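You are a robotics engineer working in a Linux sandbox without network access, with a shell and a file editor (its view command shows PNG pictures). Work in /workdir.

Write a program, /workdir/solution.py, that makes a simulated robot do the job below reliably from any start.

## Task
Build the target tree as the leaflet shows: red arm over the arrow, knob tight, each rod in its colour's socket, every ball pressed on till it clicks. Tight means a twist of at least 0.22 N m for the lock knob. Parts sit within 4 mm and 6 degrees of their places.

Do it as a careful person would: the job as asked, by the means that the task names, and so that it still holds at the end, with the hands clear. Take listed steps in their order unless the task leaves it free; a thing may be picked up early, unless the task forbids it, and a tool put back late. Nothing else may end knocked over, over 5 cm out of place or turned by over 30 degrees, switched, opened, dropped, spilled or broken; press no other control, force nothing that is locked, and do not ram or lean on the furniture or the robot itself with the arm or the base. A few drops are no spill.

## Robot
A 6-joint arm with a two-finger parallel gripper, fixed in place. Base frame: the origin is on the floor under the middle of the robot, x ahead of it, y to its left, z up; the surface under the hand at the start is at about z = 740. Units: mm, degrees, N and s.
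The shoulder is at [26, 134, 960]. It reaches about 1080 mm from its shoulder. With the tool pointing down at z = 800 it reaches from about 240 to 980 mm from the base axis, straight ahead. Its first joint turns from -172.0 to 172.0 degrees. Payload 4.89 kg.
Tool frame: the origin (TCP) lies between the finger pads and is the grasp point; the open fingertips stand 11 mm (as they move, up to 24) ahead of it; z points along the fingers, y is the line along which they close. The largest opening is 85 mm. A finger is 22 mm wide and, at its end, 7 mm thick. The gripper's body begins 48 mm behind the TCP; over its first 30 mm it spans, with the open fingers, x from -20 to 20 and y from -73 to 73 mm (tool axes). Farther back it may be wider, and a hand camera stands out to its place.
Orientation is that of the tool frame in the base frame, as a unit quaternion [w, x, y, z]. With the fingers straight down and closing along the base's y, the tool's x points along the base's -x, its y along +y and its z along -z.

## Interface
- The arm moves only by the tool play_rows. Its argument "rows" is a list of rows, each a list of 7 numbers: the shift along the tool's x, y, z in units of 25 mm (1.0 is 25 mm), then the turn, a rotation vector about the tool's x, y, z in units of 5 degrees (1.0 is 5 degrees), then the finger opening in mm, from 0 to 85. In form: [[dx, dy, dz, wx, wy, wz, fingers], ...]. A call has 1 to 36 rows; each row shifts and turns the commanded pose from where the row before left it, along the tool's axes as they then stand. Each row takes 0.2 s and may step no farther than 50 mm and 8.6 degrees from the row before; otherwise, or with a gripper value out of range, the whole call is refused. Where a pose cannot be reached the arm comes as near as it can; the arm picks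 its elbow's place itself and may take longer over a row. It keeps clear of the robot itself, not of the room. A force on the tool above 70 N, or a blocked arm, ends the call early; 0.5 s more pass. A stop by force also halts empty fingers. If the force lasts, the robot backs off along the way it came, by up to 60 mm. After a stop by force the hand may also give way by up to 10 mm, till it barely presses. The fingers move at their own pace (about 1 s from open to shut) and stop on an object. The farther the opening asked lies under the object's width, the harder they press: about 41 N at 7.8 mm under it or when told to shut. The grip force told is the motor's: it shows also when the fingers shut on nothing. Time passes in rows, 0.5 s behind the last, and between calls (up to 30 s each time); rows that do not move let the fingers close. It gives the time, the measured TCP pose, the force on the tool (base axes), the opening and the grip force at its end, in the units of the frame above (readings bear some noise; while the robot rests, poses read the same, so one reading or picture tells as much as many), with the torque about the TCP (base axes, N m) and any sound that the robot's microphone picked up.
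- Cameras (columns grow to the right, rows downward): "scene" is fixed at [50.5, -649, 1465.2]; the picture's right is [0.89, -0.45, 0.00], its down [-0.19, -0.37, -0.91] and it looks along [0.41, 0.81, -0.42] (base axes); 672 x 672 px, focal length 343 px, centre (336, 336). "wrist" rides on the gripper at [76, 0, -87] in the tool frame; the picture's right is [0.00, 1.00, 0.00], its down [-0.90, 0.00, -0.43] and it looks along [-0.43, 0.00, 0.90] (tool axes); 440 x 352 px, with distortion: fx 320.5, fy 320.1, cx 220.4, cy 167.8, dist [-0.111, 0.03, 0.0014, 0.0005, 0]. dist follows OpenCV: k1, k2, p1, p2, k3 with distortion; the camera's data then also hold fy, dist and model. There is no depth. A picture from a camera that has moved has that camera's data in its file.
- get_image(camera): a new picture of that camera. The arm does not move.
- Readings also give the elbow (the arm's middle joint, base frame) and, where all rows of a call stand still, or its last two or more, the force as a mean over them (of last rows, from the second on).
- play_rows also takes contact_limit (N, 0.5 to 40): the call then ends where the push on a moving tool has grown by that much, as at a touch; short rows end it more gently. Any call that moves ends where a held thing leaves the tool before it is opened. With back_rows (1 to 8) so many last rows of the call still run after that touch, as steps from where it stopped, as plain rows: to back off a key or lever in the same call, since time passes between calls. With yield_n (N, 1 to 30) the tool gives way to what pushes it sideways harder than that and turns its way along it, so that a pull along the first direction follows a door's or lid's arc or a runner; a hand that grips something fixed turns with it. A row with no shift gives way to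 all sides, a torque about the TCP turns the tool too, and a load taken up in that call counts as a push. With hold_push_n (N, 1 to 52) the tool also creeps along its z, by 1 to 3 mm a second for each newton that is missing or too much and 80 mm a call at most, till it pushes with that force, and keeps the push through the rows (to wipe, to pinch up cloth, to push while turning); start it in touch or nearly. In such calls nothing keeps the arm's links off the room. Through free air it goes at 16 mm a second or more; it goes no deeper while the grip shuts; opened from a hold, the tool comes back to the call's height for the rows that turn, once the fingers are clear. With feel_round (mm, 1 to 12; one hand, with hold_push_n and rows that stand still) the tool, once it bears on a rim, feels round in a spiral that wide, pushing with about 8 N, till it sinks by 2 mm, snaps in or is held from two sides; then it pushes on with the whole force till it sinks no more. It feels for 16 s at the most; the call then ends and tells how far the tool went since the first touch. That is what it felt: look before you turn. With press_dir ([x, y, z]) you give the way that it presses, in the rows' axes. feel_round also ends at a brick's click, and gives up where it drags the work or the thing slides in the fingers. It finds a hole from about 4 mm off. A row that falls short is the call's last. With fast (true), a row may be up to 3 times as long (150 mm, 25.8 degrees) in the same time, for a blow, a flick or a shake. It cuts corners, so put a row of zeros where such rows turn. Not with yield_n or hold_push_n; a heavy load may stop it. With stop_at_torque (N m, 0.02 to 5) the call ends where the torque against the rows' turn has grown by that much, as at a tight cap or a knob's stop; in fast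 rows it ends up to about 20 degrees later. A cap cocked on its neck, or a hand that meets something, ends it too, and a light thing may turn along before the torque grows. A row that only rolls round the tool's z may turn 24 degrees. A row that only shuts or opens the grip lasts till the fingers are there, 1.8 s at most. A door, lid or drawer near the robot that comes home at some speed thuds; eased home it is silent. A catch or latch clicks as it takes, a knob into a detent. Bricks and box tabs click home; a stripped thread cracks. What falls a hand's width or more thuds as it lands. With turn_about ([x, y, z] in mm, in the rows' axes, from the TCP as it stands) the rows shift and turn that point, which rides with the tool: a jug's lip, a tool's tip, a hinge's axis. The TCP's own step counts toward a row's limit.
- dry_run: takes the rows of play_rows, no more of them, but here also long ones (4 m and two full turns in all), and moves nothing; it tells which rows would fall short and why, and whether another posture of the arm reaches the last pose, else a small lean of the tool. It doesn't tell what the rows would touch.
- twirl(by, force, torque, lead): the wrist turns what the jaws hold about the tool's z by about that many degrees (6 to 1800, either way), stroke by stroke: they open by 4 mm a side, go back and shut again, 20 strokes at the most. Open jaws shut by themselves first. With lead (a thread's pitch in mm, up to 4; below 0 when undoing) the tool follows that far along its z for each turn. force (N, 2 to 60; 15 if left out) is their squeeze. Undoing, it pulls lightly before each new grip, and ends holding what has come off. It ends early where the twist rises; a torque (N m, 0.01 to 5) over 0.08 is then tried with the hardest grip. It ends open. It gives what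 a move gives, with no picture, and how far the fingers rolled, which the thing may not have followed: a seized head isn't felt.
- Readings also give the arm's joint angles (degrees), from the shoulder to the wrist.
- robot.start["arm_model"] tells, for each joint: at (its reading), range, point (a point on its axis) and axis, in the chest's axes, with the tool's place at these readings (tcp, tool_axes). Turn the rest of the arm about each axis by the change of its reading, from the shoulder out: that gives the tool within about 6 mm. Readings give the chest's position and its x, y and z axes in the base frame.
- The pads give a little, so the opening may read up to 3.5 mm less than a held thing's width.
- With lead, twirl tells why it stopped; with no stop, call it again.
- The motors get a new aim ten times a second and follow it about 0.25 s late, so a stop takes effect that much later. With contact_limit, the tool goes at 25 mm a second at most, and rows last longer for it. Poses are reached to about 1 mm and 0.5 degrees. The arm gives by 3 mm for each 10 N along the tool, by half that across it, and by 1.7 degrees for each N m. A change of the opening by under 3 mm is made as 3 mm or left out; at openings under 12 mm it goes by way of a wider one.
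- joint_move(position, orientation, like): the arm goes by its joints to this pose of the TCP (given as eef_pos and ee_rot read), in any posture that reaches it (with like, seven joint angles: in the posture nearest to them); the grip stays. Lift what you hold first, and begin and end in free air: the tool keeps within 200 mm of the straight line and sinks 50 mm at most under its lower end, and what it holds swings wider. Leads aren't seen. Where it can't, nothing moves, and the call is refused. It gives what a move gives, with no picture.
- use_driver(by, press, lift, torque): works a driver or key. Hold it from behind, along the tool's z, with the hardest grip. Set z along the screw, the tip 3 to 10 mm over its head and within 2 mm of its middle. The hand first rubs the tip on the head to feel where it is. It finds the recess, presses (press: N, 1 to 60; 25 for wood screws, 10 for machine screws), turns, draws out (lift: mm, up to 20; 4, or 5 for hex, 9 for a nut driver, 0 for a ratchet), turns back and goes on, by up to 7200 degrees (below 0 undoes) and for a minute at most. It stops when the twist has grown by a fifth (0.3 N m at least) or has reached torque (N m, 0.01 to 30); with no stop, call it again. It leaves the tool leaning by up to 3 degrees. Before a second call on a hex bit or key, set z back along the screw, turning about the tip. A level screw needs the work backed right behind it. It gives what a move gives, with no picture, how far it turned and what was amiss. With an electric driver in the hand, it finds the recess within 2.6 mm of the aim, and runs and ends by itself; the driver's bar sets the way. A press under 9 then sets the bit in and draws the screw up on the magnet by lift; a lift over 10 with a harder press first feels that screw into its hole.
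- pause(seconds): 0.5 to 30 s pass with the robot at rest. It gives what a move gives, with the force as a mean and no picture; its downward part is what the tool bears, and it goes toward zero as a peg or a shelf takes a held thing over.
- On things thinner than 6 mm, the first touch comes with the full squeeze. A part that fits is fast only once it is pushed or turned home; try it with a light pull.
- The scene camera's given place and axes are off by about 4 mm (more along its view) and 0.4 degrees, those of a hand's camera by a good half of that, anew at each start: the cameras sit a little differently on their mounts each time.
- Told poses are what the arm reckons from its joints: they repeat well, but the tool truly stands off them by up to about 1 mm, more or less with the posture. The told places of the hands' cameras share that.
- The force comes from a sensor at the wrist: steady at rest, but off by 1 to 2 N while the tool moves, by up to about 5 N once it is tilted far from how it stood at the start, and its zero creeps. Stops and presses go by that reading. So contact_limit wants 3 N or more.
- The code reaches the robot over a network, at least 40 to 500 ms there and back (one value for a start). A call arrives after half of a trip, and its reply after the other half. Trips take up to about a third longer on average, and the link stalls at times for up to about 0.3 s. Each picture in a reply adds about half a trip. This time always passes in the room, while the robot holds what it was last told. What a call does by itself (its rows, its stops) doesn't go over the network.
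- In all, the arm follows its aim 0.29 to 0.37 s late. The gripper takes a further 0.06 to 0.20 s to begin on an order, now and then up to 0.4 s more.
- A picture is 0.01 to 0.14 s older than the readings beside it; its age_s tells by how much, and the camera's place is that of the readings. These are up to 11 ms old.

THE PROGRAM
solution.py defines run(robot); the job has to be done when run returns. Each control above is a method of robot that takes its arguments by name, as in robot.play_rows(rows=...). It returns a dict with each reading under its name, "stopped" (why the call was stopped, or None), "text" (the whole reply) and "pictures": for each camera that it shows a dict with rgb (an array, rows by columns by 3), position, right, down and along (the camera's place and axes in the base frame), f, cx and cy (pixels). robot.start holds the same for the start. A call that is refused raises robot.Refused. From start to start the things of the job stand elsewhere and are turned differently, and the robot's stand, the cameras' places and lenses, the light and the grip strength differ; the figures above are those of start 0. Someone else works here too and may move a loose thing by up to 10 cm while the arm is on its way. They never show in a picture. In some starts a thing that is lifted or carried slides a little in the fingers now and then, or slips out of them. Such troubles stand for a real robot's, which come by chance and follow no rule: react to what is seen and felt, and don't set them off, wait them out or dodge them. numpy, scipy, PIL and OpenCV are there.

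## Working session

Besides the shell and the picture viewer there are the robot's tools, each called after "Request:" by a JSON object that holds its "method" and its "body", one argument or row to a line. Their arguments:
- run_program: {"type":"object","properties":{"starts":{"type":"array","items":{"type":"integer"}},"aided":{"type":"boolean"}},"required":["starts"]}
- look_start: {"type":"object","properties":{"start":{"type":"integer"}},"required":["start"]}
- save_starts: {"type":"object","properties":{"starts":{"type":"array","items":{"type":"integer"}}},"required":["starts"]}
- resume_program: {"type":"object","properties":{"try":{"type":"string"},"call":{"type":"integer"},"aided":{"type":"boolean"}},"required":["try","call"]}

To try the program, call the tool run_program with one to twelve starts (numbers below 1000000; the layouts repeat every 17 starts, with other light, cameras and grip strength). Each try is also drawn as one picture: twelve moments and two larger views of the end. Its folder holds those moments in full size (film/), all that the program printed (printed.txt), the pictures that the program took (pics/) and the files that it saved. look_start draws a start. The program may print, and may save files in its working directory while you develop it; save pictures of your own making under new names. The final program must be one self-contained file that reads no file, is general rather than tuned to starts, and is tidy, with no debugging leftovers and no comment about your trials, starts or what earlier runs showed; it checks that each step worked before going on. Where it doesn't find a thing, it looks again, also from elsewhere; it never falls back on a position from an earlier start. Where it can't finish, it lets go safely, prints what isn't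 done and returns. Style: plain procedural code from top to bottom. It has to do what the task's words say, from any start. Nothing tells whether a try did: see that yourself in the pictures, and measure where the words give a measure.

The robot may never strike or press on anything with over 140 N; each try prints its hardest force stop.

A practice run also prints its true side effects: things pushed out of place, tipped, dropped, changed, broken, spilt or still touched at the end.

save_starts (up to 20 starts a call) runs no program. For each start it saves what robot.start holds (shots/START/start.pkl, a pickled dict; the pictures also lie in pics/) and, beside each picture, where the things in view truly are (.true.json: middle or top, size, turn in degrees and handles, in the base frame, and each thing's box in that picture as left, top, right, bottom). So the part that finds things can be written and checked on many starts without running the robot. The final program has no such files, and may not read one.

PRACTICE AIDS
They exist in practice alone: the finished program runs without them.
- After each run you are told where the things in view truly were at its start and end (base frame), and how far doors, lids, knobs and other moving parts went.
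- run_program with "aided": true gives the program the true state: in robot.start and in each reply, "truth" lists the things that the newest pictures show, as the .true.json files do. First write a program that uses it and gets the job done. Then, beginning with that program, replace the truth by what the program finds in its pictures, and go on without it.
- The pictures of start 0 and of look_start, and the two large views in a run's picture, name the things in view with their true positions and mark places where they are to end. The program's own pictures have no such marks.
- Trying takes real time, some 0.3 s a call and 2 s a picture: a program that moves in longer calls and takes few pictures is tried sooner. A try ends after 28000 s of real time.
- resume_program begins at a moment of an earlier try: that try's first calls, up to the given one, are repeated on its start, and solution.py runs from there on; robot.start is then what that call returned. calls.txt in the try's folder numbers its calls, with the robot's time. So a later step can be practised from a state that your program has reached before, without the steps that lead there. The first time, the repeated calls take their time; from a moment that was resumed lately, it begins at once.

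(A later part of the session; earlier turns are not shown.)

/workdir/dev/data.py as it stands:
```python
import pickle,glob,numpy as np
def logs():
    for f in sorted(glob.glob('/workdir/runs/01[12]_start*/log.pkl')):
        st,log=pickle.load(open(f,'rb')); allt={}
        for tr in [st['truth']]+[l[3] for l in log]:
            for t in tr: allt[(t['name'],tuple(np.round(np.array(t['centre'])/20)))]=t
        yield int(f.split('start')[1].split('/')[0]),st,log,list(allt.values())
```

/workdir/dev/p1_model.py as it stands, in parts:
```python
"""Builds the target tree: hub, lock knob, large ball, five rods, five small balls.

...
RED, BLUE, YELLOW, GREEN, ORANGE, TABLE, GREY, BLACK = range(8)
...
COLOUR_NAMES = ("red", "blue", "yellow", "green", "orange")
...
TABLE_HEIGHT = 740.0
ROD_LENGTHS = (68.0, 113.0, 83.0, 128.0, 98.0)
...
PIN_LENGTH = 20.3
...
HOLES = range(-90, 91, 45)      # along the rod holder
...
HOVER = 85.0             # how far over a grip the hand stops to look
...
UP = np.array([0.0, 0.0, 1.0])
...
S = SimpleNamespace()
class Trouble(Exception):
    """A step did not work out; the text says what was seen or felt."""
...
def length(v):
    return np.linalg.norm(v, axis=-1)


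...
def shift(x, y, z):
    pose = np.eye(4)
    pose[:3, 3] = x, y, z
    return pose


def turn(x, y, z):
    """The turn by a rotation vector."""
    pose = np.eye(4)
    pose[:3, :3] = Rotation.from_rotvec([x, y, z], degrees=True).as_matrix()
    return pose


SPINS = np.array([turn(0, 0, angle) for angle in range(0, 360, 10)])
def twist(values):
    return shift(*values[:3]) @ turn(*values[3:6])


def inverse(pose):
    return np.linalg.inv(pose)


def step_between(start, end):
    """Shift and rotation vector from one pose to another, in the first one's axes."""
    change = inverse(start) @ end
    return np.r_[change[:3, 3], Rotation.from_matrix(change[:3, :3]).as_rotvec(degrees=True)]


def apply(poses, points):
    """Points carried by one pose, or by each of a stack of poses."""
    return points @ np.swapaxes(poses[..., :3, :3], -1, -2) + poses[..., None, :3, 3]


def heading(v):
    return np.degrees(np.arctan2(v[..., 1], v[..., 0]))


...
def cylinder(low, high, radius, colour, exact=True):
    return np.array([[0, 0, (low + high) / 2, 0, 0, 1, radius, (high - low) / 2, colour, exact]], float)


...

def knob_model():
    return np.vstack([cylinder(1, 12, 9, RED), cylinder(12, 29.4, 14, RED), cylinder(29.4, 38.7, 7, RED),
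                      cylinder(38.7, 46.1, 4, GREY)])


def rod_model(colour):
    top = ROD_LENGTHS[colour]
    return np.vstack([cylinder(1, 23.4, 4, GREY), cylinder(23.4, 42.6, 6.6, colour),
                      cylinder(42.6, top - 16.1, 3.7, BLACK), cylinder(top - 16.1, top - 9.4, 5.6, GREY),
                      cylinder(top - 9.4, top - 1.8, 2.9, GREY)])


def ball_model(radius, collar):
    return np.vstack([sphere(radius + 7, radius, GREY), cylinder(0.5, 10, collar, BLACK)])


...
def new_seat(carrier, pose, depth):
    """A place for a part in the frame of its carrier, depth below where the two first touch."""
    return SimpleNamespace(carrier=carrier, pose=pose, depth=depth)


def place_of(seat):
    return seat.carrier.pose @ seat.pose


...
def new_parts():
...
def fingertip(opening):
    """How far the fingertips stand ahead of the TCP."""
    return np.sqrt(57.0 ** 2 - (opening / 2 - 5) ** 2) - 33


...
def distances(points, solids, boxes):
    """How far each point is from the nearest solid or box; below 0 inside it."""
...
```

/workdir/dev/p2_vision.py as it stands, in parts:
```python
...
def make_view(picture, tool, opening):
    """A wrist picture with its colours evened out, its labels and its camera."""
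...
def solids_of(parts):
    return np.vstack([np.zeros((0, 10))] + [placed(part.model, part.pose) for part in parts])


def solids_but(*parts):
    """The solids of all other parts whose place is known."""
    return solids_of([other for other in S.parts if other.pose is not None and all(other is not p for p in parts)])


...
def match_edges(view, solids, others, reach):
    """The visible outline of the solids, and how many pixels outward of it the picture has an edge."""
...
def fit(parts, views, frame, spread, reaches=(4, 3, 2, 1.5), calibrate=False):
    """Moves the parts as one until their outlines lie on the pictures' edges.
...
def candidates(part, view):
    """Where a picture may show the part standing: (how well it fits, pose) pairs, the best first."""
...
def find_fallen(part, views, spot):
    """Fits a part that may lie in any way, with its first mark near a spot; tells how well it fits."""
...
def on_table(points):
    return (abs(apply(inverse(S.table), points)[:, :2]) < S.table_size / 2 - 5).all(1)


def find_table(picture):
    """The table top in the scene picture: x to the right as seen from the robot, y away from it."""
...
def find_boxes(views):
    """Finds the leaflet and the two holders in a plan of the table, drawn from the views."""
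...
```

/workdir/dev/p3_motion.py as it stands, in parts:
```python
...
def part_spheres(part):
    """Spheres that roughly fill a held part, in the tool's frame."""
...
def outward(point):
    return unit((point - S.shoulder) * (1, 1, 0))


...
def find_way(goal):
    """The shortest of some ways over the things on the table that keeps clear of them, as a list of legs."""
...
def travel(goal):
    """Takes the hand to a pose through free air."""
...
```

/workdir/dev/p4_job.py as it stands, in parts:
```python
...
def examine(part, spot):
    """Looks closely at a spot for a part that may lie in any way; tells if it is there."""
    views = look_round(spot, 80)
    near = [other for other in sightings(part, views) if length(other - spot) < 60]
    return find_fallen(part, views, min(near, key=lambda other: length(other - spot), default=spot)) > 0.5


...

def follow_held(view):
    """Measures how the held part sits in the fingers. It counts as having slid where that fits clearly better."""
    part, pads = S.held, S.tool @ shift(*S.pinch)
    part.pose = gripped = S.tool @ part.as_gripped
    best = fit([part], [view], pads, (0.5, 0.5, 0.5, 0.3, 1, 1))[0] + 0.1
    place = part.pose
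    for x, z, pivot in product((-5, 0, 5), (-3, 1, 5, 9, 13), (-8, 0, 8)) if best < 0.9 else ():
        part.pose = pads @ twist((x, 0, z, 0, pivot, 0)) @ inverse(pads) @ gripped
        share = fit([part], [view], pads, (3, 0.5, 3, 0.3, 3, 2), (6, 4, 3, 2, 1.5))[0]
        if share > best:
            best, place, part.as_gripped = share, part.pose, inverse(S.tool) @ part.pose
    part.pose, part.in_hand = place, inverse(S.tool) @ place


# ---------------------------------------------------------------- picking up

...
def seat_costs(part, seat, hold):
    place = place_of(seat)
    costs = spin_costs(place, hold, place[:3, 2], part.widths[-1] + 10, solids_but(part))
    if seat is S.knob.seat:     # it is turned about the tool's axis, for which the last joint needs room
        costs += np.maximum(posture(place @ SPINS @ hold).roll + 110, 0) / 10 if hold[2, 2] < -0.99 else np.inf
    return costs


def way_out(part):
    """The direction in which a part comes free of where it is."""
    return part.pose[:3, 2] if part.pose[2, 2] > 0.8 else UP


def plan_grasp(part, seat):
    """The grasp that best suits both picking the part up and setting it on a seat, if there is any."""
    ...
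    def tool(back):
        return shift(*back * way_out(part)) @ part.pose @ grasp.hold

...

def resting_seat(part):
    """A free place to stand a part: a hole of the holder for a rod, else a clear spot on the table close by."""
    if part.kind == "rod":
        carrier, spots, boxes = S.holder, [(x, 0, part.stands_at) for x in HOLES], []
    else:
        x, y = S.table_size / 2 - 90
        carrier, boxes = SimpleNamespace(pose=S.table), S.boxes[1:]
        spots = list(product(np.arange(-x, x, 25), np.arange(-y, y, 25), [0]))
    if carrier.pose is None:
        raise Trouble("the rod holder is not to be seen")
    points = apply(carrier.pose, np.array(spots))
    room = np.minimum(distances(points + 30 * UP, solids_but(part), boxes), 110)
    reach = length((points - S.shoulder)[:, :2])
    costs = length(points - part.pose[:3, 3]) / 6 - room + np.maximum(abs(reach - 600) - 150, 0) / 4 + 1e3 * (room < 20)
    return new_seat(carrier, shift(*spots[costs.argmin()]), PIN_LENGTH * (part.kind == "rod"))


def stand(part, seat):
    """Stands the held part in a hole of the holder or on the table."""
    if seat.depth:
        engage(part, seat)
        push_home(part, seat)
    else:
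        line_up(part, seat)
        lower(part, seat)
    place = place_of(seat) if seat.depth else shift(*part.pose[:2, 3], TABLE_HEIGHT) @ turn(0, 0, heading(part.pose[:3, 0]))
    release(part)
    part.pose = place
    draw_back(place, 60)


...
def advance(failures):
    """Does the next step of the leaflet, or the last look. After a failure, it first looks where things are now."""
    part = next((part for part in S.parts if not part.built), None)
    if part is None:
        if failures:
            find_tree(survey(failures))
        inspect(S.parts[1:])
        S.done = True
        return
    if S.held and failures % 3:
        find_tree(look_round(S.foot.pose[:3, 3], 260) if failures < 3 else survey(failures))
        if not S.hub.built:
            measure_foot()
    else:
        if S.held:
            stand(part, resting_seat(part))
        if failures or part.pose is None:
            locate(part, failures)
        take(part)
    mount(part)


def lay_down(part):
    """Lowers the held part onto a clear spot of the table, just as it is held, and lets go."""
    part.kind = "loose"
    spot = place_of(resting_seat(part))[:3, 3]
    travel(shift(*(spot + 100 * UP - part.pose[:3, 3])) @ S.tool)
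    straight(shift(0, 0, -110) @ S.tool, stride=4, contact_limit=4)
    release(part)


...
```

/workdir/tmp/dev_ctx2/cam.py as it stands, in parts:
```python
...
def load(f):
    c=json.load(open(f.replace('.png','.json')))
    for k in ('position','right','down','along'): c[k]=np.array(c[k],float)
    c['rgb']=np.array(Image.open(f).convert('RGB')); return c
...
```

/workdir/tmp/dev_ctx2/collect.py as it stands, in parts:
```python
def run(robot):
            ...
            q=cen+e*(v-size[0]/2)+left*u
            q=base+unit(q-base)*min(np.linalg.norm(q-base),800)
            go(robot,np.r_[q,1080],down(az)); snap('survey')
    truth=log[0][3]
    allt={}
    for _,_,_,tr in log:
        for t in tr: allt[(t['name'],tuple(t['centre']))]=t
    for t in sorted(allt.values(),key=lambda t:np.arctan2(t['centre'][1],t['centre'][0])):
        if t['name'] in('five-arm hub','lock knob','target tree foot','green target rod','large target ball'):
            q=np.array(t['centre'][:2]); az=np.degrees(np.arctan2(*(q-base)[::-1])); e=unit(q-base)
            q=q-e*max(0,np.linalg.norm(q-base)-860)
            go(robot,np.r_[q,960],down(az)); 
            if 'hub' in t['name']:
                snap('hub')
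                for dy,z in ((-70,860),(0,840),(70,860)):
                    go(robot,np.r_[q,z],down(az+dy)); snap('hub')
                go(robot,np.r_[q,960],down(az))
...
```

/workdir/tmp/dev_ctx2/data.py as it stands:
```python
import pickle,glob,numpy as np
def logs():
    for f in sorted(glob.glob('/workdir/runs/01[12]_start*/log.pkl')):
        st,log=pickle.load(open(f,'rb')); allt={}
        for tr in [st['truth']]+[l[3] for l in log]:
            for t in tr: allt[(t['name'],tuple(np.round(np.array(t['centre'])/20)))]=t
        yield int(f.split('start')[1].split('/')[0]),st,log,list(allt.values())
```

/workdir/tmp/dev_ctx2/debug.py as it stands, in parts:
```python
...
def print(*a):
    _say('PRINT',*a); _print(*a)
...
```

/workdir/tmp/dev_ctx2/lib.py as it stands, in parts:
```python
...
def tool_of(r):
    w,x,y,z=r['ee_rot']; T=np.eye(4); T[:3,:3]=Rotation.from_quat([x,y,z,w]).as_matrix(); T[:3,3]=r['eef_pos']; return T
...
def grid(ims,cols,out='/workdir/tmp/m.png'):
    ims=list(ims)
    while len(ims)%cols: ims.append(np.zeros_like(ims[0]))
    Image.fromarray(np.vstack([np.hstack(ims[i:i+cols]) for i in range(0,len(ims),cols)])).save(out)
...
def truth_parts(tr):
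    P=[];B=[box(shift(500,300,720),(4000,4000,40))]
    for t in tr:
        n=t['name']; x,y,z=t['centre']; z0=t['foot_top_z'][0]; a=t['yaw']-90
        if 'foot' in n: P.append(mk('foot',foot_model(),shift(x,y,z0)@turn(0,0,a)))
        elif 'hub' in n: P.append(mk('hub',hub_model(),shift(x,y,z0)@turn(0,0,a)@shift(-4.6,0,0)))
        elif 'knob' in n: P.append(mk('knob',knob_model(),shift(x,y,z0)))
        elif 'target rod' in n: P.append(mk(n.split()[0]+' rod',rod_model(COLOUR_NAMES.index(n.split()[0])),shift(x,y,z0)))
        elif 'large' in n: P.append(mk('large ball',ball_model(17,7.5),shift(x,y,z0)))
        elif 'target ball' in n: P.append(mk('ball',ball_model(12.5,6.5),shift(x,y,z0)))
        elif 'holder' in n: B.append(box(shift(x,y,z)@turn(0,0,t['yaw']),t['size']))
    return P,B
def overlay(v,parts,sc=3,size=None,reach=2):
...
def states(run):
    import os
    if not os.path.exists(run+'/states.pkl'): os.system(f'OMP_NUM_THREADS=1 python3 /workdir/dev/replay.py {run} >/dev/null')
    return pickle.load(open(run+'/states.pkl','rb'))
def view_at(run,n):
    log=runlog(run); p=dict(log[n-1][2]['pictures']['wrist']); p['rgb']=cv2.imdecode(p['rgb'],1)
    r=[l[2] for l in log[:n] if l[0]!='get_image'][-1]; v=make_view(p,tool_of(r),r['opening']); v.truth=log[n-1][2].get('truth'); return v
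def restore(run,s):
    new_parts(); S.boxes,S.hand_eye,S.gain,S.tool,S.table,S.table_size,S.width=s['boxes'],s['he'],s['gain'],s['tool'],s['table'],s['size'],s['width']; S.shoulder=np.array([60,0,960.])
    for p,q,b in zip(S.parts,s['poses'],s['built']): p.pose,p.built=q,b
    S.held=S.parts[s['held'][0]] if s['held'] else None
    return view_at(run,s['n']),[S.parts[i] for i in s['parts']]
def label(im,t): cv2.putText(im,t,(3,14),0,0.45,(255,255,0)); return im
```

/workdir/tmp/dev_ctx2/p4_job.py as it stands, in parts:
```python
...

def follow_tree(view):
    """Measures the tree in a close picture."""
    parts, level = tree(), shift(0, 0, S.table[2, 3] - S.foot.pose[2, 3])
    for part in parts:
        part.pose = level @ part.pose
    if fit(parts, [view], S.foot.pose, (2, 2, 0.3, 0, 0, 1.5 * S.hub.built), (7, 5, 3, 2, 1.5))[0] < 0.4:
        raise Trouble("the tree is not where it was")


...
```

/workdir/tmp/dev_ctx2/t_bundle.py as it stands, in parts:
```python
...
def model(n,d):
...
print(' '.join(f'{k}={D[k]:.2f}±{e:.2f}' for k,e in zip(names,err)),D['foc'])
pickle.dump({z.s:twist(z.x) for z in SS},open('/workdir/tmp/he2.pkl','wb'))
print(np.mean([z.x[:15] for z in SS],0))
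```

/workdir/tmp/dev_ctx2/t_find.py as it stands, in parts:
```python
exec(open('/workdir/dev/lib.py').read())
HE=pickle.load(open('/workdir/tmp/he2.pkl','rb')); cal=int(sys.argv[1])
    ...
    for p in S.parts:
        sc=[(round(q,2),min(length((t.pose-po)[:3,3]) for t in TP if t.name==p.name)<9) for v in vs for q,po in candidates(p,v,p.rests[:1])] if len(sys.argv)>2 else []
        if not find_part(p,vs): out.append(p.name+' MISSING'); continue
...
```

```bash
cd /workdir; python3 - <<'E'
s=open('dev/p4_job.py').read()
s=s.replace('''    return find_fallen(part, views, min(near, key=lambda other: length(other - spot), default=spot)) > 0.5
''','''    if find_fallen(part, views, min(near, key=lambda other: length(other - spot), default=spot)) < 0.5:
        return False
    if part.pose[2, 2] > 0.97 and abs(part.pose[2, 3] - TABLE_HEIGHT - part.stands_at) < 2.5:       # it stands
        middle = part.pose @ (0, 0, part.grips[0], 1)
        part.pose = shift(*middle[:2], TABLE_HEIGHT + part.stands_at) @ turn(0, 0, heading(part.pose[:3, 0]))
    return True
''')
a=s.index('def resting_seat('); b=s.index('def stand(')
s=s[:a]+'''def roomiest(part, points, boxes):
    """The index of the point that has most room round it, while close to the part and in easy reach."""
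    room = np.minimum(distances(points + 30 * UP, solids_but(part), boxes), 110)
    awkward = np.maximum(abs(length((points - S.shoulder)[:, :2]) - 600) - 150, 0)
    return (length(points - part.pose[:3, 3]) / 6 + awkward / 4 - room + 1e3 * (room < 20)).argmin()


def clear_spot(part):
    x, y = S.table_size / 2 - 90
    points = apply(S.table, np.array(list(product(np.arange(-x, x, 25), np.arange(-y, y, 25), [0]))))
    return points[roomiest(part, points, S.boxes[1:])]


def resting_seat(part):
    """A free place to stand a part: a hole of the holder for a rod, else a clear spot on the table."""
    if part.kind != "rod":
        return new_seat(SimpleNamespace(pose=np.eye(4)), shift(*clear_spot(part)), 0)
    if S.holder.pose is None:
        raise Trouble("the rod holder is not to be seen")
    holes = np.array([(x, 0, part.stands_at) for x in HOLES])
    return new_seat(S.holder, shift(*holes[roomiest(part, apply(S.holder.pose, holes), [])]), PIN_LENGTH)


'''+s[b:]
s=s.replace('''    part.kind = "loose"
    spot = place_of(resting_seat(part))[:3, 3]
    travel(shift(*(spot + 100 * UP - part.pose[:3, 3])) @ S.tool)''','''    travel(shift(*(clear_spot(part) + 100 * UP - part.pose[:3, 3])) @ S.tool)''')
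s=s.replace("if S.held and failures % 3:","if S.held and failures % 2:")
open('dev/p4_job.py','w').write(s)
s=open('dev/t_find.py').read()
s=s.replace("candidates(p,v,p.rests[:1])","candidates(p,v)")
open('dev/t_find.py','w').write(s)
E
cat > dev/t_held.py <<'E'
# follow_held / follow_carrier on the logged states of old runs, against truth
exec(open('/workdir/dev/lib.py').read())
def terr(part,truth):
    key={'foot':'tree foot','hub':'hub','lock knob':'knob','large ball':'large'}.get(part.name) or ('target ball' if 'ball' in part.name else part.name.replace(' ',' target '))
    L={'foot':87,'hub':33,'lock knob':48,'large ball':41}.get(part.name) or (32 if 'ball' in part.name else ROD_LENGTHS[COLOUR_NAMES.index(part.name.split()[0])])
    c=apply(part.pose,np.array([[4.2*(part.name=='hub'),0,L/2]]))[0]; ts=[t for t in truth if key in t['name']]
    return min((c-t['centre'] for t in ts),key=length) if ts else np.zeros(3)
for run in sys.argv[1:]:
    st=states(run); seen=set(); out=[]; gr={}; tt=0
    for s in st:
        if s['who']=='follow_held' and s['n'] not in seen:
            seen.add(s['n']); v,(p,)=restore(run,s)
            p.as_gripped=gr.setdefault(p.name,inverse(s['tool'])@s['before'][0]); S.pinch=(p.as_gripped@(0,0,p.grips[0],1))[:3]; g=p.as_gripped
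            p.pose=S.tool@g; sh=fit([p],[v],S.tool@shift(*S.pinch),(0.5,0.5,0.5,0.3,1,1))[0]; t0=time.time()
            follow_held(v); tt+=time.time()-t0; e=length(terr(p,v.truth)); gr[p.name]=p.as_gripped
            out.append('%s%.0f'%(p.kind[0],sh*10)+('(#%d %s e%.1f)'%(s['n'],'SLID' if p.as_gripped is not g else '',e) if e>1.6 or p.as_gripped is not g else ''))
        if s['who']=='follow_tree' and len(s['parts'])==1:
            v,(p,)=restore(run,s); p.pose=s['before'][0]; e0=length(terr(p,v.truth)); sh=fit([p],[v],p.pose,(2,2,0.3,0,0,0),(7,5,3,2,1.5))[0]
            out.append('[foot %.1f>%.1f %.2f]'%(e0,length(terr(p,v.truth)),sh))
    print(run,' '.join(out),'%.1fs'%(tt/len(seen)),flush=True)
E
export OMP_NUM_THREADS=1; (python3 dev/t_find.py 1 > tmp/o1.txt 2>&1 &) ; python3 dev/t_held.py runs/014_start19 runs/014_start21 runs/014_start18 runs/014_start20; cat tmp/o1.txt
```

```text
runs/014_start19 h8 h8 [foot 0.7>0.6 0.79] h8 [foot 0.5>0.6 0.81] k6 k7 k7(#93 SLID e0.8) b10 b9 b9 r8 r9 r8 r7(#152 SLID e8.9) r5(#155 SLID e4.0) r7(#157  e4.0) r7 r8 r9 r8 r9 r8 r8 r9 r9 b9 b10 b9 b8 b9 b9 b8 b9 b9 b9 b8 b3(#294 SLID e1.1) b10 b9 b8(#325  e2.8) b10(#327  e2.7) b8(#332  e2.9) b10(#334  e2.9) b10(#340  e2.7) b10(#342  e2.7) b8(#365  e3.2) b8(#367  e3.1) b8(#372  e2.6) b8(#374  e3.1) b9(#380  e2.5) b8(#382  e2.7) b7(#409 SLID e2.3) b10(#411  e2.0) b10(#413  e2.6) b10(#415  e2.0) b9(#420  e2.5) b10(#422  e1.7) b10(#428  e2.0) b10(#430  e2.4) 0.3s
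runs/014_start21 h8 h8 [foot 0.6>0.7 0.80] h8 [foot 3.8>0.7 0.84] h3(#73 SLID e0.4) [foot 0.6>0.6 0.82] h8 [foot 3.9>0.6 0.80] h8 [foot 4.6>0.7 0.83] h8 [foot 0.7>0.6 0.88] h8 [foot 0.6>0.8 0.85] k6(#120 SLID e4.1) k8(#123  e3.3) k8(#125  e4.0) b9 b9 b10 b9 b9 r8 r9 r8 r7 r8 r9 r8 r9 r8 0.7s
runs/014_start18 h7 h8 [foot 0.5>0.6 0.84] h8 [foot 0.5>0.5 0.87] k6(#56 SLID e4.0) k7(#59  e2.5) k8(#61  e3.6) b9 b9 b9 r8 r8 r8(#106 SLID e3.6) r8 r8 r8 r8 r8 r8 r8 r8 r9 r6 r7 r6(#182 SLID e0.8) r8 r8 b8 b9 b9 b9 b9 b9 b8 b9 b9 b9 b9 b9 b8 b8 b8 0.5s
runs/014_start20 h8 h8 [foot 1.0>1.2 0.91] h8 [foot 1.2>1.2 0.90] k6 k7 k8 b9 b9 b9 r8 r7(#131 SLID e1.5) r9 r9 r8 r8 r9 r8 r9 r8 r8 0.6s
Traceback (most recent call last):
  File "/workdir/dev/t_find.py", line 15, in <module>
    t=min((t for t in TP if t.name==p.name),key=lambda t:length((t.pose-p.pose)[:3,3])); e=step_between(t.pose,p.pose)
ValueError: min() iterable argument is empty
```

```bash
cd /workdir; sed -i 's/if t.name==p.name)/if t.name==p.name.replace("lock ","").split(" for")[0])/g' dev/t_find.py; export OMP_NUM_THREADS=1; (python3 dev/t_find.py 1 > tmp/o1.txt 2>&1 &) ; cat > tmp/a.py <<'E'
exec(open('/workdir/dev/lib.py').read())
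ims=[]
for run,ns in (('runs/014_start21',(120,123)),('runs/014_start18',(56,106)),('runs/014_start19',(152,327))):
  st=states(run); seen=set()
  for s in st:
    if s['who']=='follow_held' and s['n'] in ns and s['n'] not in seen:
        seen.add(s['n']); v,(p,)=restore(run,s); p.pose=s['before'][0]
        S.pinch=(inverse(S.tool)@p.pose@(0,0,p.grips[0],1))[:3]
        if s['n']==327: p.as_gripped=inverse(S.tool)@p.pose; follow_held(v); print(inverse(S.tool)@p.pose, [(apply(inverse(v.tool),np.array([t['centre']])),t['tilt']) for t in v.truth if length(np.array(t['centre'])-v.tool[:3,3])<35],np.degrees(np.arccos(p.pose[2,2])))
        else: print(fit([p],[v],S.tool@shift(*S.pinch),(0.5,0.5,0.5,0.3,1,1)))
        ims.append(label(overlay(v,[p],sc=4,size=520),str(s['n'])))
grid(ims,3)
E
python3 tmp/a.py
```

```text
(np.float64(0.5869565217391305), 92)
(np.float64(0.6808510638297872), 94)
(np.float64(0.6021505376344086), 93)
(np.float64(0.7864077669902912), 103)
(np.float64(0.7027027027027027), 37)
[[-0.98  0.18 -0.03 -1.86]
 [ 0.18  0.98 -0.    0.23]
 [ 0.03 -0.01 -1.   39.1 ]
 [ 0.    0.    0.    1.  ]] [(array([[-2.55,  0.73, 22.56]]), 29)] 28.64536902428381
```

View /workdir/tmp/m.png

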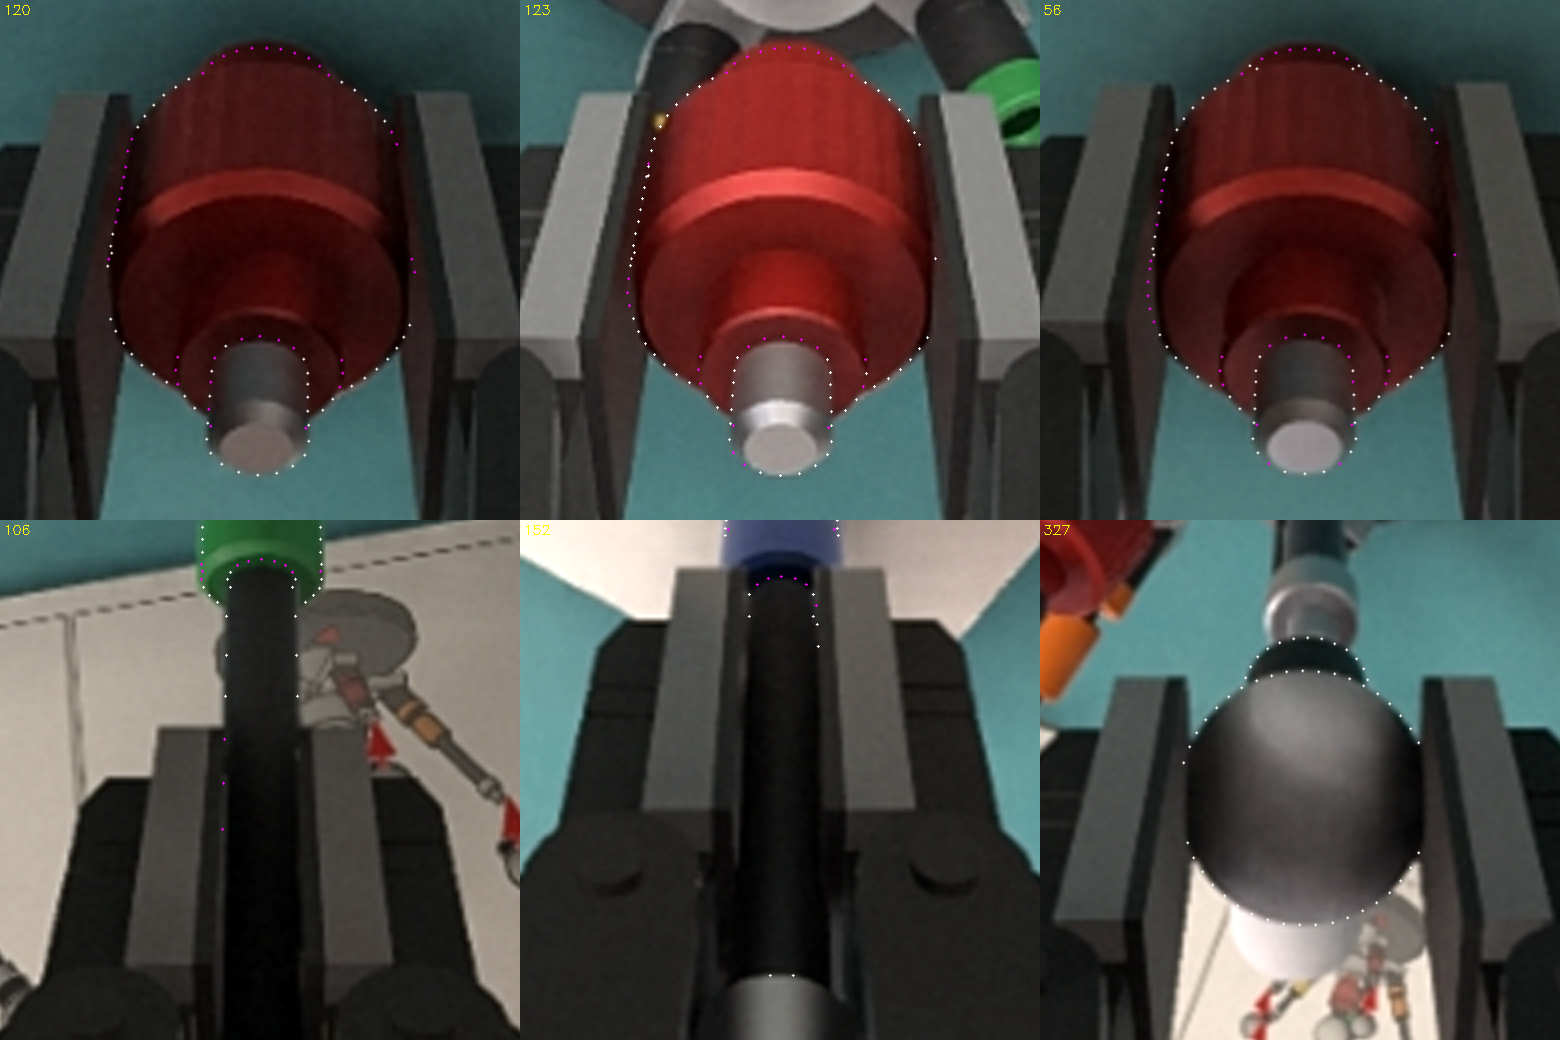

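```bash
cd /workdir; cat tmp/o1.txt | cut -c1-200; cat > dev/t_model.py <<'E'
exec(open('/workdir/dev/lib.py').read())
from collections import defaultdict
R=defaultdict(list)
for run in sys.argv[1:]:
    st=states(run); seen=set()
    for s in st:
        if s['who'] in('follow_held','pick','grip') and s['n'] not in seen and len(s['parts'])==1:
            seen.add(s['n']); v,(p,)=restore(run,s)
            if p.kind not in('knob','rod') or s['r'][0]<0.3: continue
            if s['who']=='follow_held':
                p.pose=s['before'][0]; fit([p],[v],p.pose@shift(0,0,p.grips[0]),(0.2,0.2,0.05,0.3,0.3,0))
            e=match_edges(v,solids_of([p]),solids_but(p),3.5)
            loc=apply(inverse(p.pose),e.points); nl=e.normals@p.pose[:3,:3]
            for o,l,n,off,px,m in zip(e.owner,loc,nl,e.offset,e.pixel,e.merit):
                d=l[2]-p.model[o,2]; k='low' if d<-p.model[o,7]+0.01 else 'high' if d>p.model[o,7]-0.01 else 'side'
                if m>0.15 and (k=='side' or abs(n[2])>0.3): R[p.kind,o,k,s['who'][:4],'near' if n[2]<-0.1 else 'far' if n[2]>0.1 else ''].append((off*px,n[2]))
for k in sorted(R):
    a=np.array(R[k])
    if len(a)>15: print(*k,len(a),'off %.2f iqr %.2f  dz %.1f'%(np.median(a[:,0]),np.subtract(*np.percentile(a[:,0],[75,25])),np.median(a[:,0]/a[:,1]) if k[2]!='side' else 0))
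E
OMP_NUM_THREADS=1 python3 dev/t_model.py runs/013_start17 runs/014_start{18,19,20,21}
```

```text
17 leaf 4 -3 1 2/-3 3/1 fo 1/-8 hu 1/0 lo 1 la 1 gr 1 bl 1 or 1 ye 1 re 1 ba 1 ba 1 ba 1 ba 2 ba 1 1 -0.1 1 -0.0 1 -0.6 t 1.1 10.7
18 leaf -2 1 1 4/-3 1/-1 fo 0/-1 hu 1/0 lo 0 la 1 gr 0 bl 0 or 1 ye 0 re 1 ba 1 ba 1 ba 1 ba 1 ba 1 1 0.2 1 0.2 1 1.0 t 1.1 10.8
knob 0 low foll near 111 off 0.57 iqr 0.33  dz -1.2
knob 0 low pick near 35 off 0.48 iqr 0.42  dz -1.0
knob 1 high foll far 212 off 0.10 iqr 0.30  dz 0.2
knob 1 high pick far 163 off 0.00 iqr 0.30  dz 0.0
knob 1 low foll near 156 off -0.00 iqr 0.40  dz 0.0
knob 1 low pick near 62 off -0.04 iqr 0.25  dz 0.1
knob 1 side foll  121 off 0.07 iqr 1.14  dz 0.0
knob 1 side pick  180 off 0.14 iqr 0.34  dz 0.0
knob 2 high foll far 60 off 0.25 iqr 0.24  dz 0.5
knob 2 high pick far 20 off 0.23 iqr 0.25  dz 0.5
knob 3 high foll far 105 off 0.15 iqr 0.30  dz 0.3
knob 3 high pick far 60 off 0.15 iqr 0.24  dz 0.3
knob 3 low foll near 81 off -0.72 iqr 0.39  dz 1.3
knob 3 low pick near 39 off -0.60 iqr 0.38  dz 1.1
knob 3 side foll  118 off 0.04 iqr 0.17  dz 0.0
knob 3 side pick  80 off -0.05 iqr 0.42  dz 0.0
rod 0 low foll near 200 off 0.41 iqr 0.37  dz -1.0
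rod 0 side foll  583 off 0.01 iqr 0.32  dz 0.0
rod 1 high foll far 142 off 0.11 iqr 0.24  dz 0.2
rod 1 high pick far 101 off 0.16 iqr 0.21  dz 0.4
rod 1 low foll near 513 off 0.05 iqr 0.33  dz -0.1
rod 1 low pick near 230 off 0.13 iqr 0.32  dz -0.3
rod 1 side foll  851 off 0.14 iqr 0.35  dz 0.0
rod 1 side pick  840 off 0.13 iqr 0.33  dz 0.0
rod 2 low foll far 25 off 0.10 iqr 0.54  dz 0.3
rod 2 low foll near 304 off 0.71 iqr 1.50  dz -1.3
rod 2 low pick near 164 off 0.12 iqr 1.50  dz -0.3
rod 2 side foll  753 off 0.17 iqr 0.27  dz 0.0
rod 2 side pick  833 off 0.12 iqr 0.28  dz 0.0
rod 3 high foll far 118 off 0.16 iqr 0.31  dz 0.3
rod 3 high foll near 16 off -0.15 iqr 0.49  dz 0.3
rod 3 high pick far 180 off 0.17 iqr 0.36  dz 0.3
rod 3 low foll near 328 off -0.00 iqr 0.28  dz 0.0
rod 3 low pick near 306 off -0.06 iqr 0.29  dz 0.1
rod 3 side foll  56 off -0.26 iqr 0.15  dz 0.0
rod 3 side pick  334 off -0.23 iqr 0.38  dz 0.0
rod 4 high foll far 130 off 0.32 iqr 0.44  dz 0.5
rod 4 high foll near 44 off 0.23 iqr 0.32  dz -0.5
rod 4 high pick far 154 off 0.18 iqr 0.35  dz 0.4
rod 4 high pick near 18 off 0.06 iqr 0.37  dz -0.1
rod 4 side foll  102 off 0.07 iqr 0.36  dz 0.0
rod 4 side pick  64 off 0.02 iqr 0.34  dz 0.0
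```

```bash
cd /workdir; python3 - <<'E'
s=open('dev/p1_model.py').read()
a=s.index('def knob_model'); b=s.index('def ball_model')
s=s[:a]+'''def knob_model():
    return np.vstack([cylinder(0, 12, 9, RED), cylinder(12, 29.5, 14, RED), cylinder(29.5, 39.2, 7, RED),
                      cylinder(39.2, 40, 6, RED, False), cylinder(40, 46.4, 4, GREY)])


def rod_model(colour):
    top = ROD_LENGTHS[colour]
    return np.vstack([cylinder(0, 23.3, 4, GREY), cylinder(23.3, 42.9, 6.7, colour), cylinder(42.9, 46, 3.85, BLACK, False),
                      cylinder(46, top - 16.1, 3.85, BLACK), cylinder(top - 16.1, top - 9.1, 5.4, GREY),
                      cylinder(top - 9.1, top - 1.4, 2.95, GREY)])


'''+s[b:]
open('dev/p1_model.py','w').write(s)
s=open('dev/p4_job.py').read()
a=s.index('def follow_held'); b=s.index('# ---------------------------------------------------------------- picking up')
s=s[:a]+'''def follow_held(view):
    """Measures how the held part sits in the fingers. The farther it would have slid, the better that has to fit."""
    part, pads = S.held, S.tool @ shift(*S.pinch)
    part.pose = gripped = S.tool @ part.as_gripped
    best, place = fit([part], [view], pads, (0.3, 0.5, 1, 0.3, 1, 1))[0], part.pose
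    for x, z, pivot in product((-5, 0, 5), (-3, 1, 5, 9, 13), (-8, 0, 8)) if best < 0.75 else ():
        part.pose = pads @ twist((x, 0, z, 0, pivot, 0)) @ inverse(pads) @ gripped
        share = fit([part], [view], pads, (2, 0.5, 3, 0.3, 3, 2), (6, 4, 3, 2, 1.5))[0]
        share -= 0.1 + length(step_between(pads, part.pose @ inverse(gripped) @ pads) * (2, 0, 1.5, 0, 1.5, 0)) / 100
        if share > best:
            best, place, part.as_gripped = share, part.pose, inverse(S.tool) @ part.pose
    part.pose, part.in_hand = place, inverse(S.tool) @ place


'''+s[b:]
open('dev/p4_job.py','w').write(s)
E
sed -i 's/(0.5,0.5,0.5,0.3,1,1)/(0.3,0.5,1,0.3,1,1)/' dev/t_held.py
export OMP_NUM_THREADS=1; python3 dev/t_held.py runs/014_start19 runs/014_start21 runs/014_start18 runs/014_start20 runs/013_start17; cat tmp/o1.txt | cut -c1-200
```

```text
runs/014_start19 h8 h8 [foot 0.7>0.6 0.79] h8 [foot 0.5>0.6 0.81] k8 k8 k8 b10 b9 b9 r8 r9 r8 r8 r8 r9 r8 r8 r9 r9 r9 r9 r8 r9 r9 b9 b10 b9 b8 b9 b9 b8 b9 b9 b9 b8 b3(#294 SLID e0.6) b10 b9 b9 b10 b9 b10 b10 b10 b10 b10 b10 b10 b10 b10 b10 b10 b10 b9 b9 b10 b9 b10 0.0s
runs/014_start21 h8 h8 [foot 0.6>0.7 0.80] h8 [foot 3.8>0.7 0.84] h3(#73 SLID e0.4) [foot 0.6>0.6 0.82] h8 [foot 3.9>0.6 0.80] h8 [foot 4.6>0.7 0.83] h8 [foot 0.7>0.6 0.88] h8 [foot 0.6>0.8 0.85] k7 k8 k8 b9 b9 b10 b9 b9 r8 r8 r9 r7 r9 r9 r8 r9 r9 0.2s
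runs/014_start18 h8 h8 [foot 0.5>0.6 0.84] h8 [foot 0.5>0.5 0.87] k7 k8 k9 b9 b9 b9 r9 r9 r9 r8 r8 r8 r9 r9 r9 r9 r8 r9 r8 r9 r8 r8 r9 b8 b9 b9 b9 b9 b9 b8 b9 b9 b9 b9 b9 b8 b8 b8 0.1s
runs/014_start20 h8 h8 [foot 1.0>1.2 0.91] h9 [foot 1.2>1.2 0.90] k7 k8 k9 b9 b9 b9 r9 r9 r8 r9 r8 r8 r9 r9 r9 r9 r9 0.1s
runs/013_start17 h8 h8 [foot 1.0>1.2 0.83] h8 [foot 1.2>1.1 0.84] k6 k7 k7 b8 b9 b8 r8 r8 r8 r6 r6 r7 r7 r8 r8 r8 r7 r9 r8 r7 r8 b8 b8 b8 b7 b8 b8 b8 b9 b10 b8 b8 b8 b7 b8 b7 0.4s
17 leaf 4 -3 1 2/-3 3/1 fo 1/-8 hu 1/0 lo 1 la 1 gr 1 bl 1 or 1 ye 1 re 1 ba 1 ba 1 ba 1 ba 2 ba 1 1 -0.1 1 -0.0 1 -0.6 t 1.1 10.7
18 leaf -2 1 1 4/-3 1/-1 fo 0/-1 hu 1/0 lo 0 la 1 gr 0 bl 0 or 1 ye 0 re 1 ba 1 ba 1 ba 1 ba 1 ba 1 1 0.2 1 0.2 1 1.0 t 1.1 10.8
19 leaf 1 -1 1 2/3 3/-1 fo 0/11 hu 1/0 lo 0 la 0 gr 0 bl 0 or 1 ye 1 re 1 ba 0 ba 0 ba 0 ba 0 ba 1 0 10.6 0 10.6 1 0.0 t 1.1 10.1
20 leaf 1 -3 -1 2/-2 4/2 fo 0/1 hu 0/-0 lo 0 la 0 gr 0 bl 1 or 1 ye 1 re 0 ba 0 ba 1 ba 1 ba 1 ba 0 0 0.5 0 0.5 1 0.4 t 1.2 11.0
21 leaf 0 -1 -0 3/-3 1/-1 fo 0/-3 hu 1/-0 lo 0 la 1 gr 0 bl 0 or 1 ye 1 re 1 ba 0 ba 0 ba 0 ba 0 ba 0 1 -0.7 1 -0.6 1 -1.3 t 1.1 8.2
22 leaf -0 -2 0 2/2 3/1 fo 0/0 hu 1/0 lo 0 la 0 gr 1 bl 0 or 1 ye 1 re 1 ba 0 ba 0 ba 0 ba 0 ba 1 1 0.2 1 0.2 1 0.7 t 1.2 6.3
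23 leaf 2 -2 -1 2/2 1/-0 fo 0/-9 hu 1/-0 lo 1 la 1 gr 1 bl 1 or 1 ye 0 re 1 ba 1 ba 0 ba 1 ba 1 ba 0 1 0.1 1 0.0 1 0.8 t 1.2 6.8
24 leaf 3 -1 -1 4/-2 2/-2 fo 1/5 hu 2/-0 lo 1 la 2 gr 1 bl 1 or 1 ye 1 re 1 ba 1 ba 1 ba 0 ba 1 ba 1 1 -0.3 1 -0.5 1 -0.1 t 1.2 7.8
```

```bash
cd /workdir; cat > dev/t_plan.py <<'E'
exec(open('/workdir/dev/lib.py').read())
HE=pickle.load(open('/workdir/tmp/he2.pkl','rb')); rng=np.random.default_rng(int(sys.argv[1])); LIE=int(sys.argv[1])>0
def lie(p):
    h,low,rise={'rod':(33,6.7,-1),'knob':(21,14,0)}.get(p.kind) or (p.grips[0],p.widths[0]/2,19)
    while 1:
        q=p.pose[:3,3]+rng.random()*(S.foot.pose-p.pose)[:3,3]+rng.normal(0,50,3)
        P=shift(*q[:2],740+low)@turn(0,0,rng.random()*360)@turn(0,90-rise,0)@shift(0,0,-h); p.in_hand=P
        sp=part_spheres(p)
        if on_table(sp[:,:3]).all() and (distances(sp[:,:3],solids_but(p),S.boxes[1:])>sp[:,3]).all(): return P
def lean(g): return np.degrees(np.arctan2((inverse(g.hold))[0,2],-g.hold[2,2]))
def carry(p,seat,g):
    S.opening=g.opening; S.held=None; find_way(shift(*HOVER*way_out(p))@p.pose@g.hold)
    S.tool=shift(0,0,40)@p.pose@g.hold; S.held=p; p.in_hand=inverse(g.hold); S.reading={'opening':p.widths[-1]}
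    c=seat_costs(p,seat,g.hold); sp=SPINS[c.argmin()] if seat is not S.hub.seat else np.eye(4)
    w=find_way(place_of(seat)@sp@shift(0,0,seat.depth+35)@g.hold)
    p.pose=place_of(seat)@sp; S.held=None; S.tool=p.pose@shift(0,0,60)@g.hold
    return '%.0f,b%.0f,c%.0f'%(lean(g),fingertip(p.widths[-1])-g.pinch[2],c.min())+(',h%.0f'%g.height if LIE and p.kind=='rod' else '')
for s,st,log,tr in logs():
    if len(sys.argv)>2 and str(s) not in sys.argv[2:]: continue
    S.gain=None; S.hand_eye=HE[s]; S.held=None; S.shoulder=np.array([60,0,960.])
    vs=[make_view(l[1],tool_of(l[2]),l[2]['opening']) for l in log if l[0]=='survey']
    find_table(st['pictures']['scene']); new_parts(); find_boxes(vs)
    TP,TB=truth_parts(tr); S.tool=tool_of(log[7][2]); out=[]; t0=time.time()
    for p in S.parts:
        t=[t for t in TP if t.name==p.name.replace('lock ','').split(' for')[0]][0]; TP=[q for q in TP if q is not t]; p.pose=t.pose
    for p in S.parts[1:]:
        o=p.name[:2]+':'
        try:
            if LIE and p is not S.hub: p.pose=lie(p)
            g=plan_grasp(p,p.seat)
            if g is None:
                seat=resting_seat(p); g=plan_grasp(p,seat)
                if g is None: raise Trouble('NONE')
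                o+='UP'+carry(p,seat,g)+'>'; g=plan_grasp(p,p.seat)
                if g is None: raise Trouble('NONE2')
            o+=carry(p,p.seat,g)
        except Trouble as e: o+=str(e).upper(); p.pose=place_of(p.seat); S.held=None; S.tool=tool_of(log[7][2])
        out.append(o)
    print(s,' '.join(out),'%.0fs'%(time.time()-t0),flush=True)
E
export OMP_NUM_THREADS=1; pkill -f t_find; cat tmp/o1.txt | tail -n +9 | cut -c1-150; (python3 dev/t_plan.py 0 > tmp/o2.txt 2>&1 &); timeout 500 python3 dev/t_plan.py 1 17 18 19 20 21 22; cat tmp/o2.txt
```

```text
25 leaf 2 -0 -0 2/-3 4/0 fo 0/-4 hu 0/-0 lo 1 la 1 gr 0 bl 1 or 0 ye 1 re 1 ba 1 ba 1 ba 1 ba 0 ba 1 1 -0.3 1 -0.2 1 -0.1 t 1.1 9.0
26 leaf -3 -1 0 3/-3 2/-1 fo 1/2 hu 1/0 lo 1 la 1 gr 1 bl 1 or 1 ye 0 re 1 ba 1 ba 1 ba 1 ba 1 ba 1 0 1.7 0 1.7 0 1.7 t 1.1 7.5
17 hu:0,b10,c0 lo:UP-40,b7,c0>0,b10,c1 la:-70,b14,c0 gr:-50,b-3,c0,h77 bl:-70,b2,c0,h62 or:-80,b3,c0,h86 ye:NONE re:-60,b-2,c0,h39 ba:-40,b4,c0 ba:-70,b6,c0 ba:-10,b6,c0 ba:-20,b4,c0 ba:60,b4,c1 70s
18 hu:0,b10,c0 lo:UP-30,b8,c0>0,b10,c1 la:30,b10,c0 gr:60,b-2,c1,h32 bl:60,b-2,c0,h62 or:-70,b2,c0,h47 ye:NONE re:NONE ba:NONE ba:30,b4,c0 ba:-90,b4,c1 ba:NONE ba:40,b4,c2 79s
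19 hu:0,b10,c0 lo:UP60,b7,c0>-0,b10,c1 la:40,b10,c0 gr:-70,b2,c0,h77 bl:NONE or:NONE ye:-50,b-2,c0,h39 re:NONE ba:-50,b4,c0 ba:-10,b6,c0 ba:-80,b4,c0 ba:NONE ba:NONE 113s
20 hu:-0,b10,c0 lo:UP-40,b7,c0>0,b10,c1 la:-40,b12,c0 gr:-50,b-3,c0,h77 bl:50,b-3,c0,h62 or:60,b-2,c0,h47 ye:NONE re:UP70,b2,c2,h39>-0,b12,c0,h39 ba:-60,b8,c0 ba:-70,b4,c0 ba:60,b4,c0 ba:NONE ba:-20,b4,c0 88s
21 hu:0,b10,c0 lo:NONE la:-40,b10,c0 gr:-50,b-3,c0,h77 bl:70,b2,c0,h89 or:70,b2,c0,h47 ye:-60,b-2,c2,h39 re:-50,b-3,c0,h39 ba:-40,b4,c0 ba:NONE ba:30,b4,c0 ba:90,b6,c0 ba:60,b9,c0 74s
17 hu:0,b10,c0 lo:0,b10,c1 la:-0,b20,c0 gr:-10,b12,c0 bl:0,b12,c0 or:-0,b12,c0 ye:0,b12,c0 re:-0,b12,c0 ba:-0,b15,c0 ba:0,b15,c0 ba:-0,b15,c0 ba:0,b15,c0 ba:-20,b14,c0 7s
18 hu:0,b10,c0 lo:0,b10,c1 la:-0,b20,c0 gr:-30,b12,c0 bl:0,b12,c0 or:-10,b12,c0 ye:0,b12,c0 re:-0,b12,c0 ba:0,b15,c0 ba:0,b15,c0 ba:-10,b14,c0 ba:0,b15,c0 ba:-40,b14,c0 11s
19 hu:0,b10,c0 lo:0,b10,c1 la:-0,b20,c0 gr:0,b12,c0 bl:0,b12,c0 or:0,b12,c0 ye:0,b12,c0 re:0,b12,c0 ba:-0,b15,c0 ba:0,b15,c0 ba:-0,b15,c0 ba:-0,b15,c0 ba:-10,b14,c0 6s
20 hu:-0,b10,c0 lo:0,b10,c1 la:0,b20,c0 gr:0,b12,c0 bl:-10,b12,c0 or:-10,b12,c0 ye:0,b12,c0 re:0,b12,c0 ba:0,b15,c0 ba:0,b15,c0 ba:0,b15,c0 ba:-10,b14,c0 ba:-40,b14,c0 7s
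21 hu:0,b10,c0 lo:0,b10,c1 la:-0,b20,c0 gr:0,b12,c0 bl:0,b12,c0 or:0,b12,c0 ye:0,b12,c0 re:0,b12,c0 ba:-0,b15,c0 ba:0,b15,c0 ba:-20,b14,c0 ba:-20,b14,c0 ba:0,b15,c0 6s
22 hu:0,b10,c0 lo:0,b10,c1 la:0,b20,c0 gr:0,b12,c0 bl:-0,b12,c0 or:0,b12,c0 ye:0,b12,c0 re:0,b12,c0 ba:0,b15,c0 ba:-0,b15,c0 ba:-0,b15,c0 ba:0,b15,c0 ba:10,b14,c0 6s
23 hu:0,b10,c0 lo:-0,b10,c1 la:0,b20,c0 gr:-10,b12,c0 bl:0,b12,c0 or:0,b12,c0 ye:-10,b12,c0 re:-0,b12,c0 ba:0,b15,c0 ba:-10,b14,c0 ba:0,b15,c0 ba:0,b15,c0 ba:-20,b14,c0 7s
24 hu:-0,b10,c0 lo:-0,b10,c1 la:0,b20,c0 gr:-10,b12,c0 bl:-0,b12,c0 or:-20,b12,c0 ye:0,b12,c0 re:0,b12,c0 ba:-20,b14,c0 ba:0,b15,c0 ba:-30,b14,c0 ba:-0,b15,c0 ba:-10,b14,c0 10s
25 hu:0,b10,c0 lo:0,b10,c1 la:0,b20,c0 gr:-10,b12,c0 bl:-0,b12,c0 or:0,b12,c0 ye:0,b12,c0 re:-0,b12,c0 ba:0,b15,c0 ba:-10,b14,c0 ba:0,b15,c0 ba:-0,b15,c0 ba:-20,b14,c0 6s
26 hu:0,b10,c0 lo:0,b10,c1 la:-0,b20,c0 gr:0,b12,c0 bl:0,b12,c0 or:0,b12,c0 ye:0,b12,c0 re:0,b12,c0 ba:0,b15,c0 ba:0,b15,c0 ba:-10,b14,c0 ba:0,b15,c0 ba:20,b15,c0 12s
28 hu:-0,b10,c0 lo:0,b10,c1 la:0,b20,c0 gr:0,b12,c0 bl:0,b12,c0 or:0,b12,c0 ye:0,b12,c0 re:0,b12,c0 ba:0,b15,c0 ba:0,b15,c0 ba:-0,b15,c0 ba:0,b15,c0 ba:-30,b14,c0 5s
29 hu:-0,b10,c0 lo:-0,b10,c1 la:-10,b20,c0 gr:0,b12,c0 bl:-20,b12,c0 or:0,b12,c0 ye:0,b12,c0 re:0,b12,c0 ba:0,b15,c0 ba:0,b15,c0 ba:0,b15,c0 ba:-30,b14,c0 ba:0,b15,c0 8s
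31 hu:0,b10,c0 lo:-0,b10,c1 la:-40,b16,c0 gr:0,b12,c0 bl:-30,b12,c0 or:0,b12,c0 ye:0,b12,c0 re:0,b12,c0 ba:0,b15,c0 ba:-0,b15,c0 ba:0,b15,c0 ba:-40,b14,c0 ba:0,b15,c0 9s
32 hu:-0,b10,c0 lo:0,b10,c1 la:-0,b20,c0 gr:0,b12,c0 bl:-20,b12,c0 or:0,b12,c0 ye:0,b12,c0 re:-10,b12,c0 ba:-20,b14,c0 ba:0,b15,c0 ba:-0,b15,c0 ba:-30,b14,c0 ba:-10,b14,c0 9s
33 hu:0,b10,c0 lo:0,b10,c1 la:0,b20,c0 gr:0,b12,c0 bl:0,b12,c0 or:0,b12,c0 ye:0,b12,c0 re:0,b12,c0 ba:0,b15,c0 ba:0,b15,c0 ba:0,b15,c0 ba:-0,b15,c0 ba:-0,b15,c0 5s
```

```bash
cd /workdir; python3 - <<'E'
s=open('dev/t_plan.py').read()
s=s.replace("if g is None: raise Trouble('NONE')","if g is None: raise Trouble('NONE'+info(p))")
s=s.replace("def lean(g)","""def info(p):
    p.in_hand=p.pose; sp=part_spheres(p)
    d=[(distances(sp[:,:3],solids_but(p)[:0],[b])-sp[:,3]).min() for b in S.boxes[4:]]+[(distances(sp[:,:3],solids_but(p),[])-sp[:,3]).min()]
    return '[leaf %.0f bh %.0f rh %.0f parts %.0f reach %.0f dir %.0f]'%(d[0],*d[2:],length((p.pose[:3,3]-S.shoulder)[:2]),(heading(p.pose[:3,2])-heading(outward(p.pose[:3,3]))+180)%360-180)
def lean(g)""")
open('dev/t_plan.py','w').write(s)
E
export OMP_NUM_THREADS=1; (timeout 400 python3 dev/t_plan.py 2 20 21 22 23 > tmp/o2.txt 2>&1 &); timeout 400 python3 dev/t_plan.py 1 17 18 19 20 > tmp/o1.txt; cat tmp/o1.txt tmp/o2.txt | grep -o '[a-z]*:NONE[^]]*]'
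```

```text
ye:NONE[LEAF 88 BH 128 RH 30 PARTS 51 REACH 805 DIR 133]
ye:NONE[LEAF 125 BH 13 RH 31 PARTS 28 REACH 750 DIR 96]
re:NONE[LEAF 44 BH 119 RH 66 PARTS 5 REACH 829 DIR 162]
ba:NONE[LEAF 108 BH 16 RH 9 PARTS 150 REACH 781 DIR -36]
ba:NONE[LEAF 161 BH 108 RH 120 PARTS 8 REACH 706 DIR -168]
bl:NONE[LEAF 203 BH 13 RH 23 PARTS 47 REACH 642 DIR 116]
or:NONE[LEAF 164 BH 68 RH 38 PARTS 4 REACH 659 DIR 114]
re:NONE[LEAF 190 BH 34 RH 43 PARTS 39 REACH 620 DIR 92]
ba:NONE[LEAF 125 BH 153 RH 117 PARTS 12 REACH 677 DIR 118]
ba:NONE[LEAF 90 BH 113 RH 5 PARTS 145 REACH 729 DIR -72]
ye:NONE[LEAF 133 BH 156 RH 173 PARTS 3 REACH 758 DIR 158]
ba:NONE[LEAF 128 BH 171 RH 191 PARTS 42 REACH 758 DIR 174]
lo:NONE[LEAF 104 BH 193 RH 208 PARTS 36 REACH 779 DIR 175]
or:NONE[LEAF 56 BH 51 RH 13 PARTS 49 REACH 784 DIR -15]
re:NONE[LEAF 170 BH 312 RH 336 PARTS 22 REACH 656 DIR -38]
ba:NONE[LEAF 250 BH 145 RH 215 PARTS 10 REACH 624 DIR 72]
lo:NONE[LEAF 122 BH 233 RH 224 PARTS 10 REACH 646 DIR 24]
or:NONE[LEAF 234 BH 18 RH 36 PARTS 7 REACH 653 DIR 129]
ba:NONE[LEAF 182 BH 25 RH 11 PARTS 105 REACH 675 DIR 41]
bl:NONE[LEAF 199 BH 62 RH 96 PARTS 14 REACH 506 DIR 37]
re:NONE[LEAF 199 BH 44 RH 85 PARTS 15 REACH 561 DIR 57]
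ba:NONE[LEAF 243 BH 76 RH 114 PARTS 17 REACH 532 DIR 35]
```

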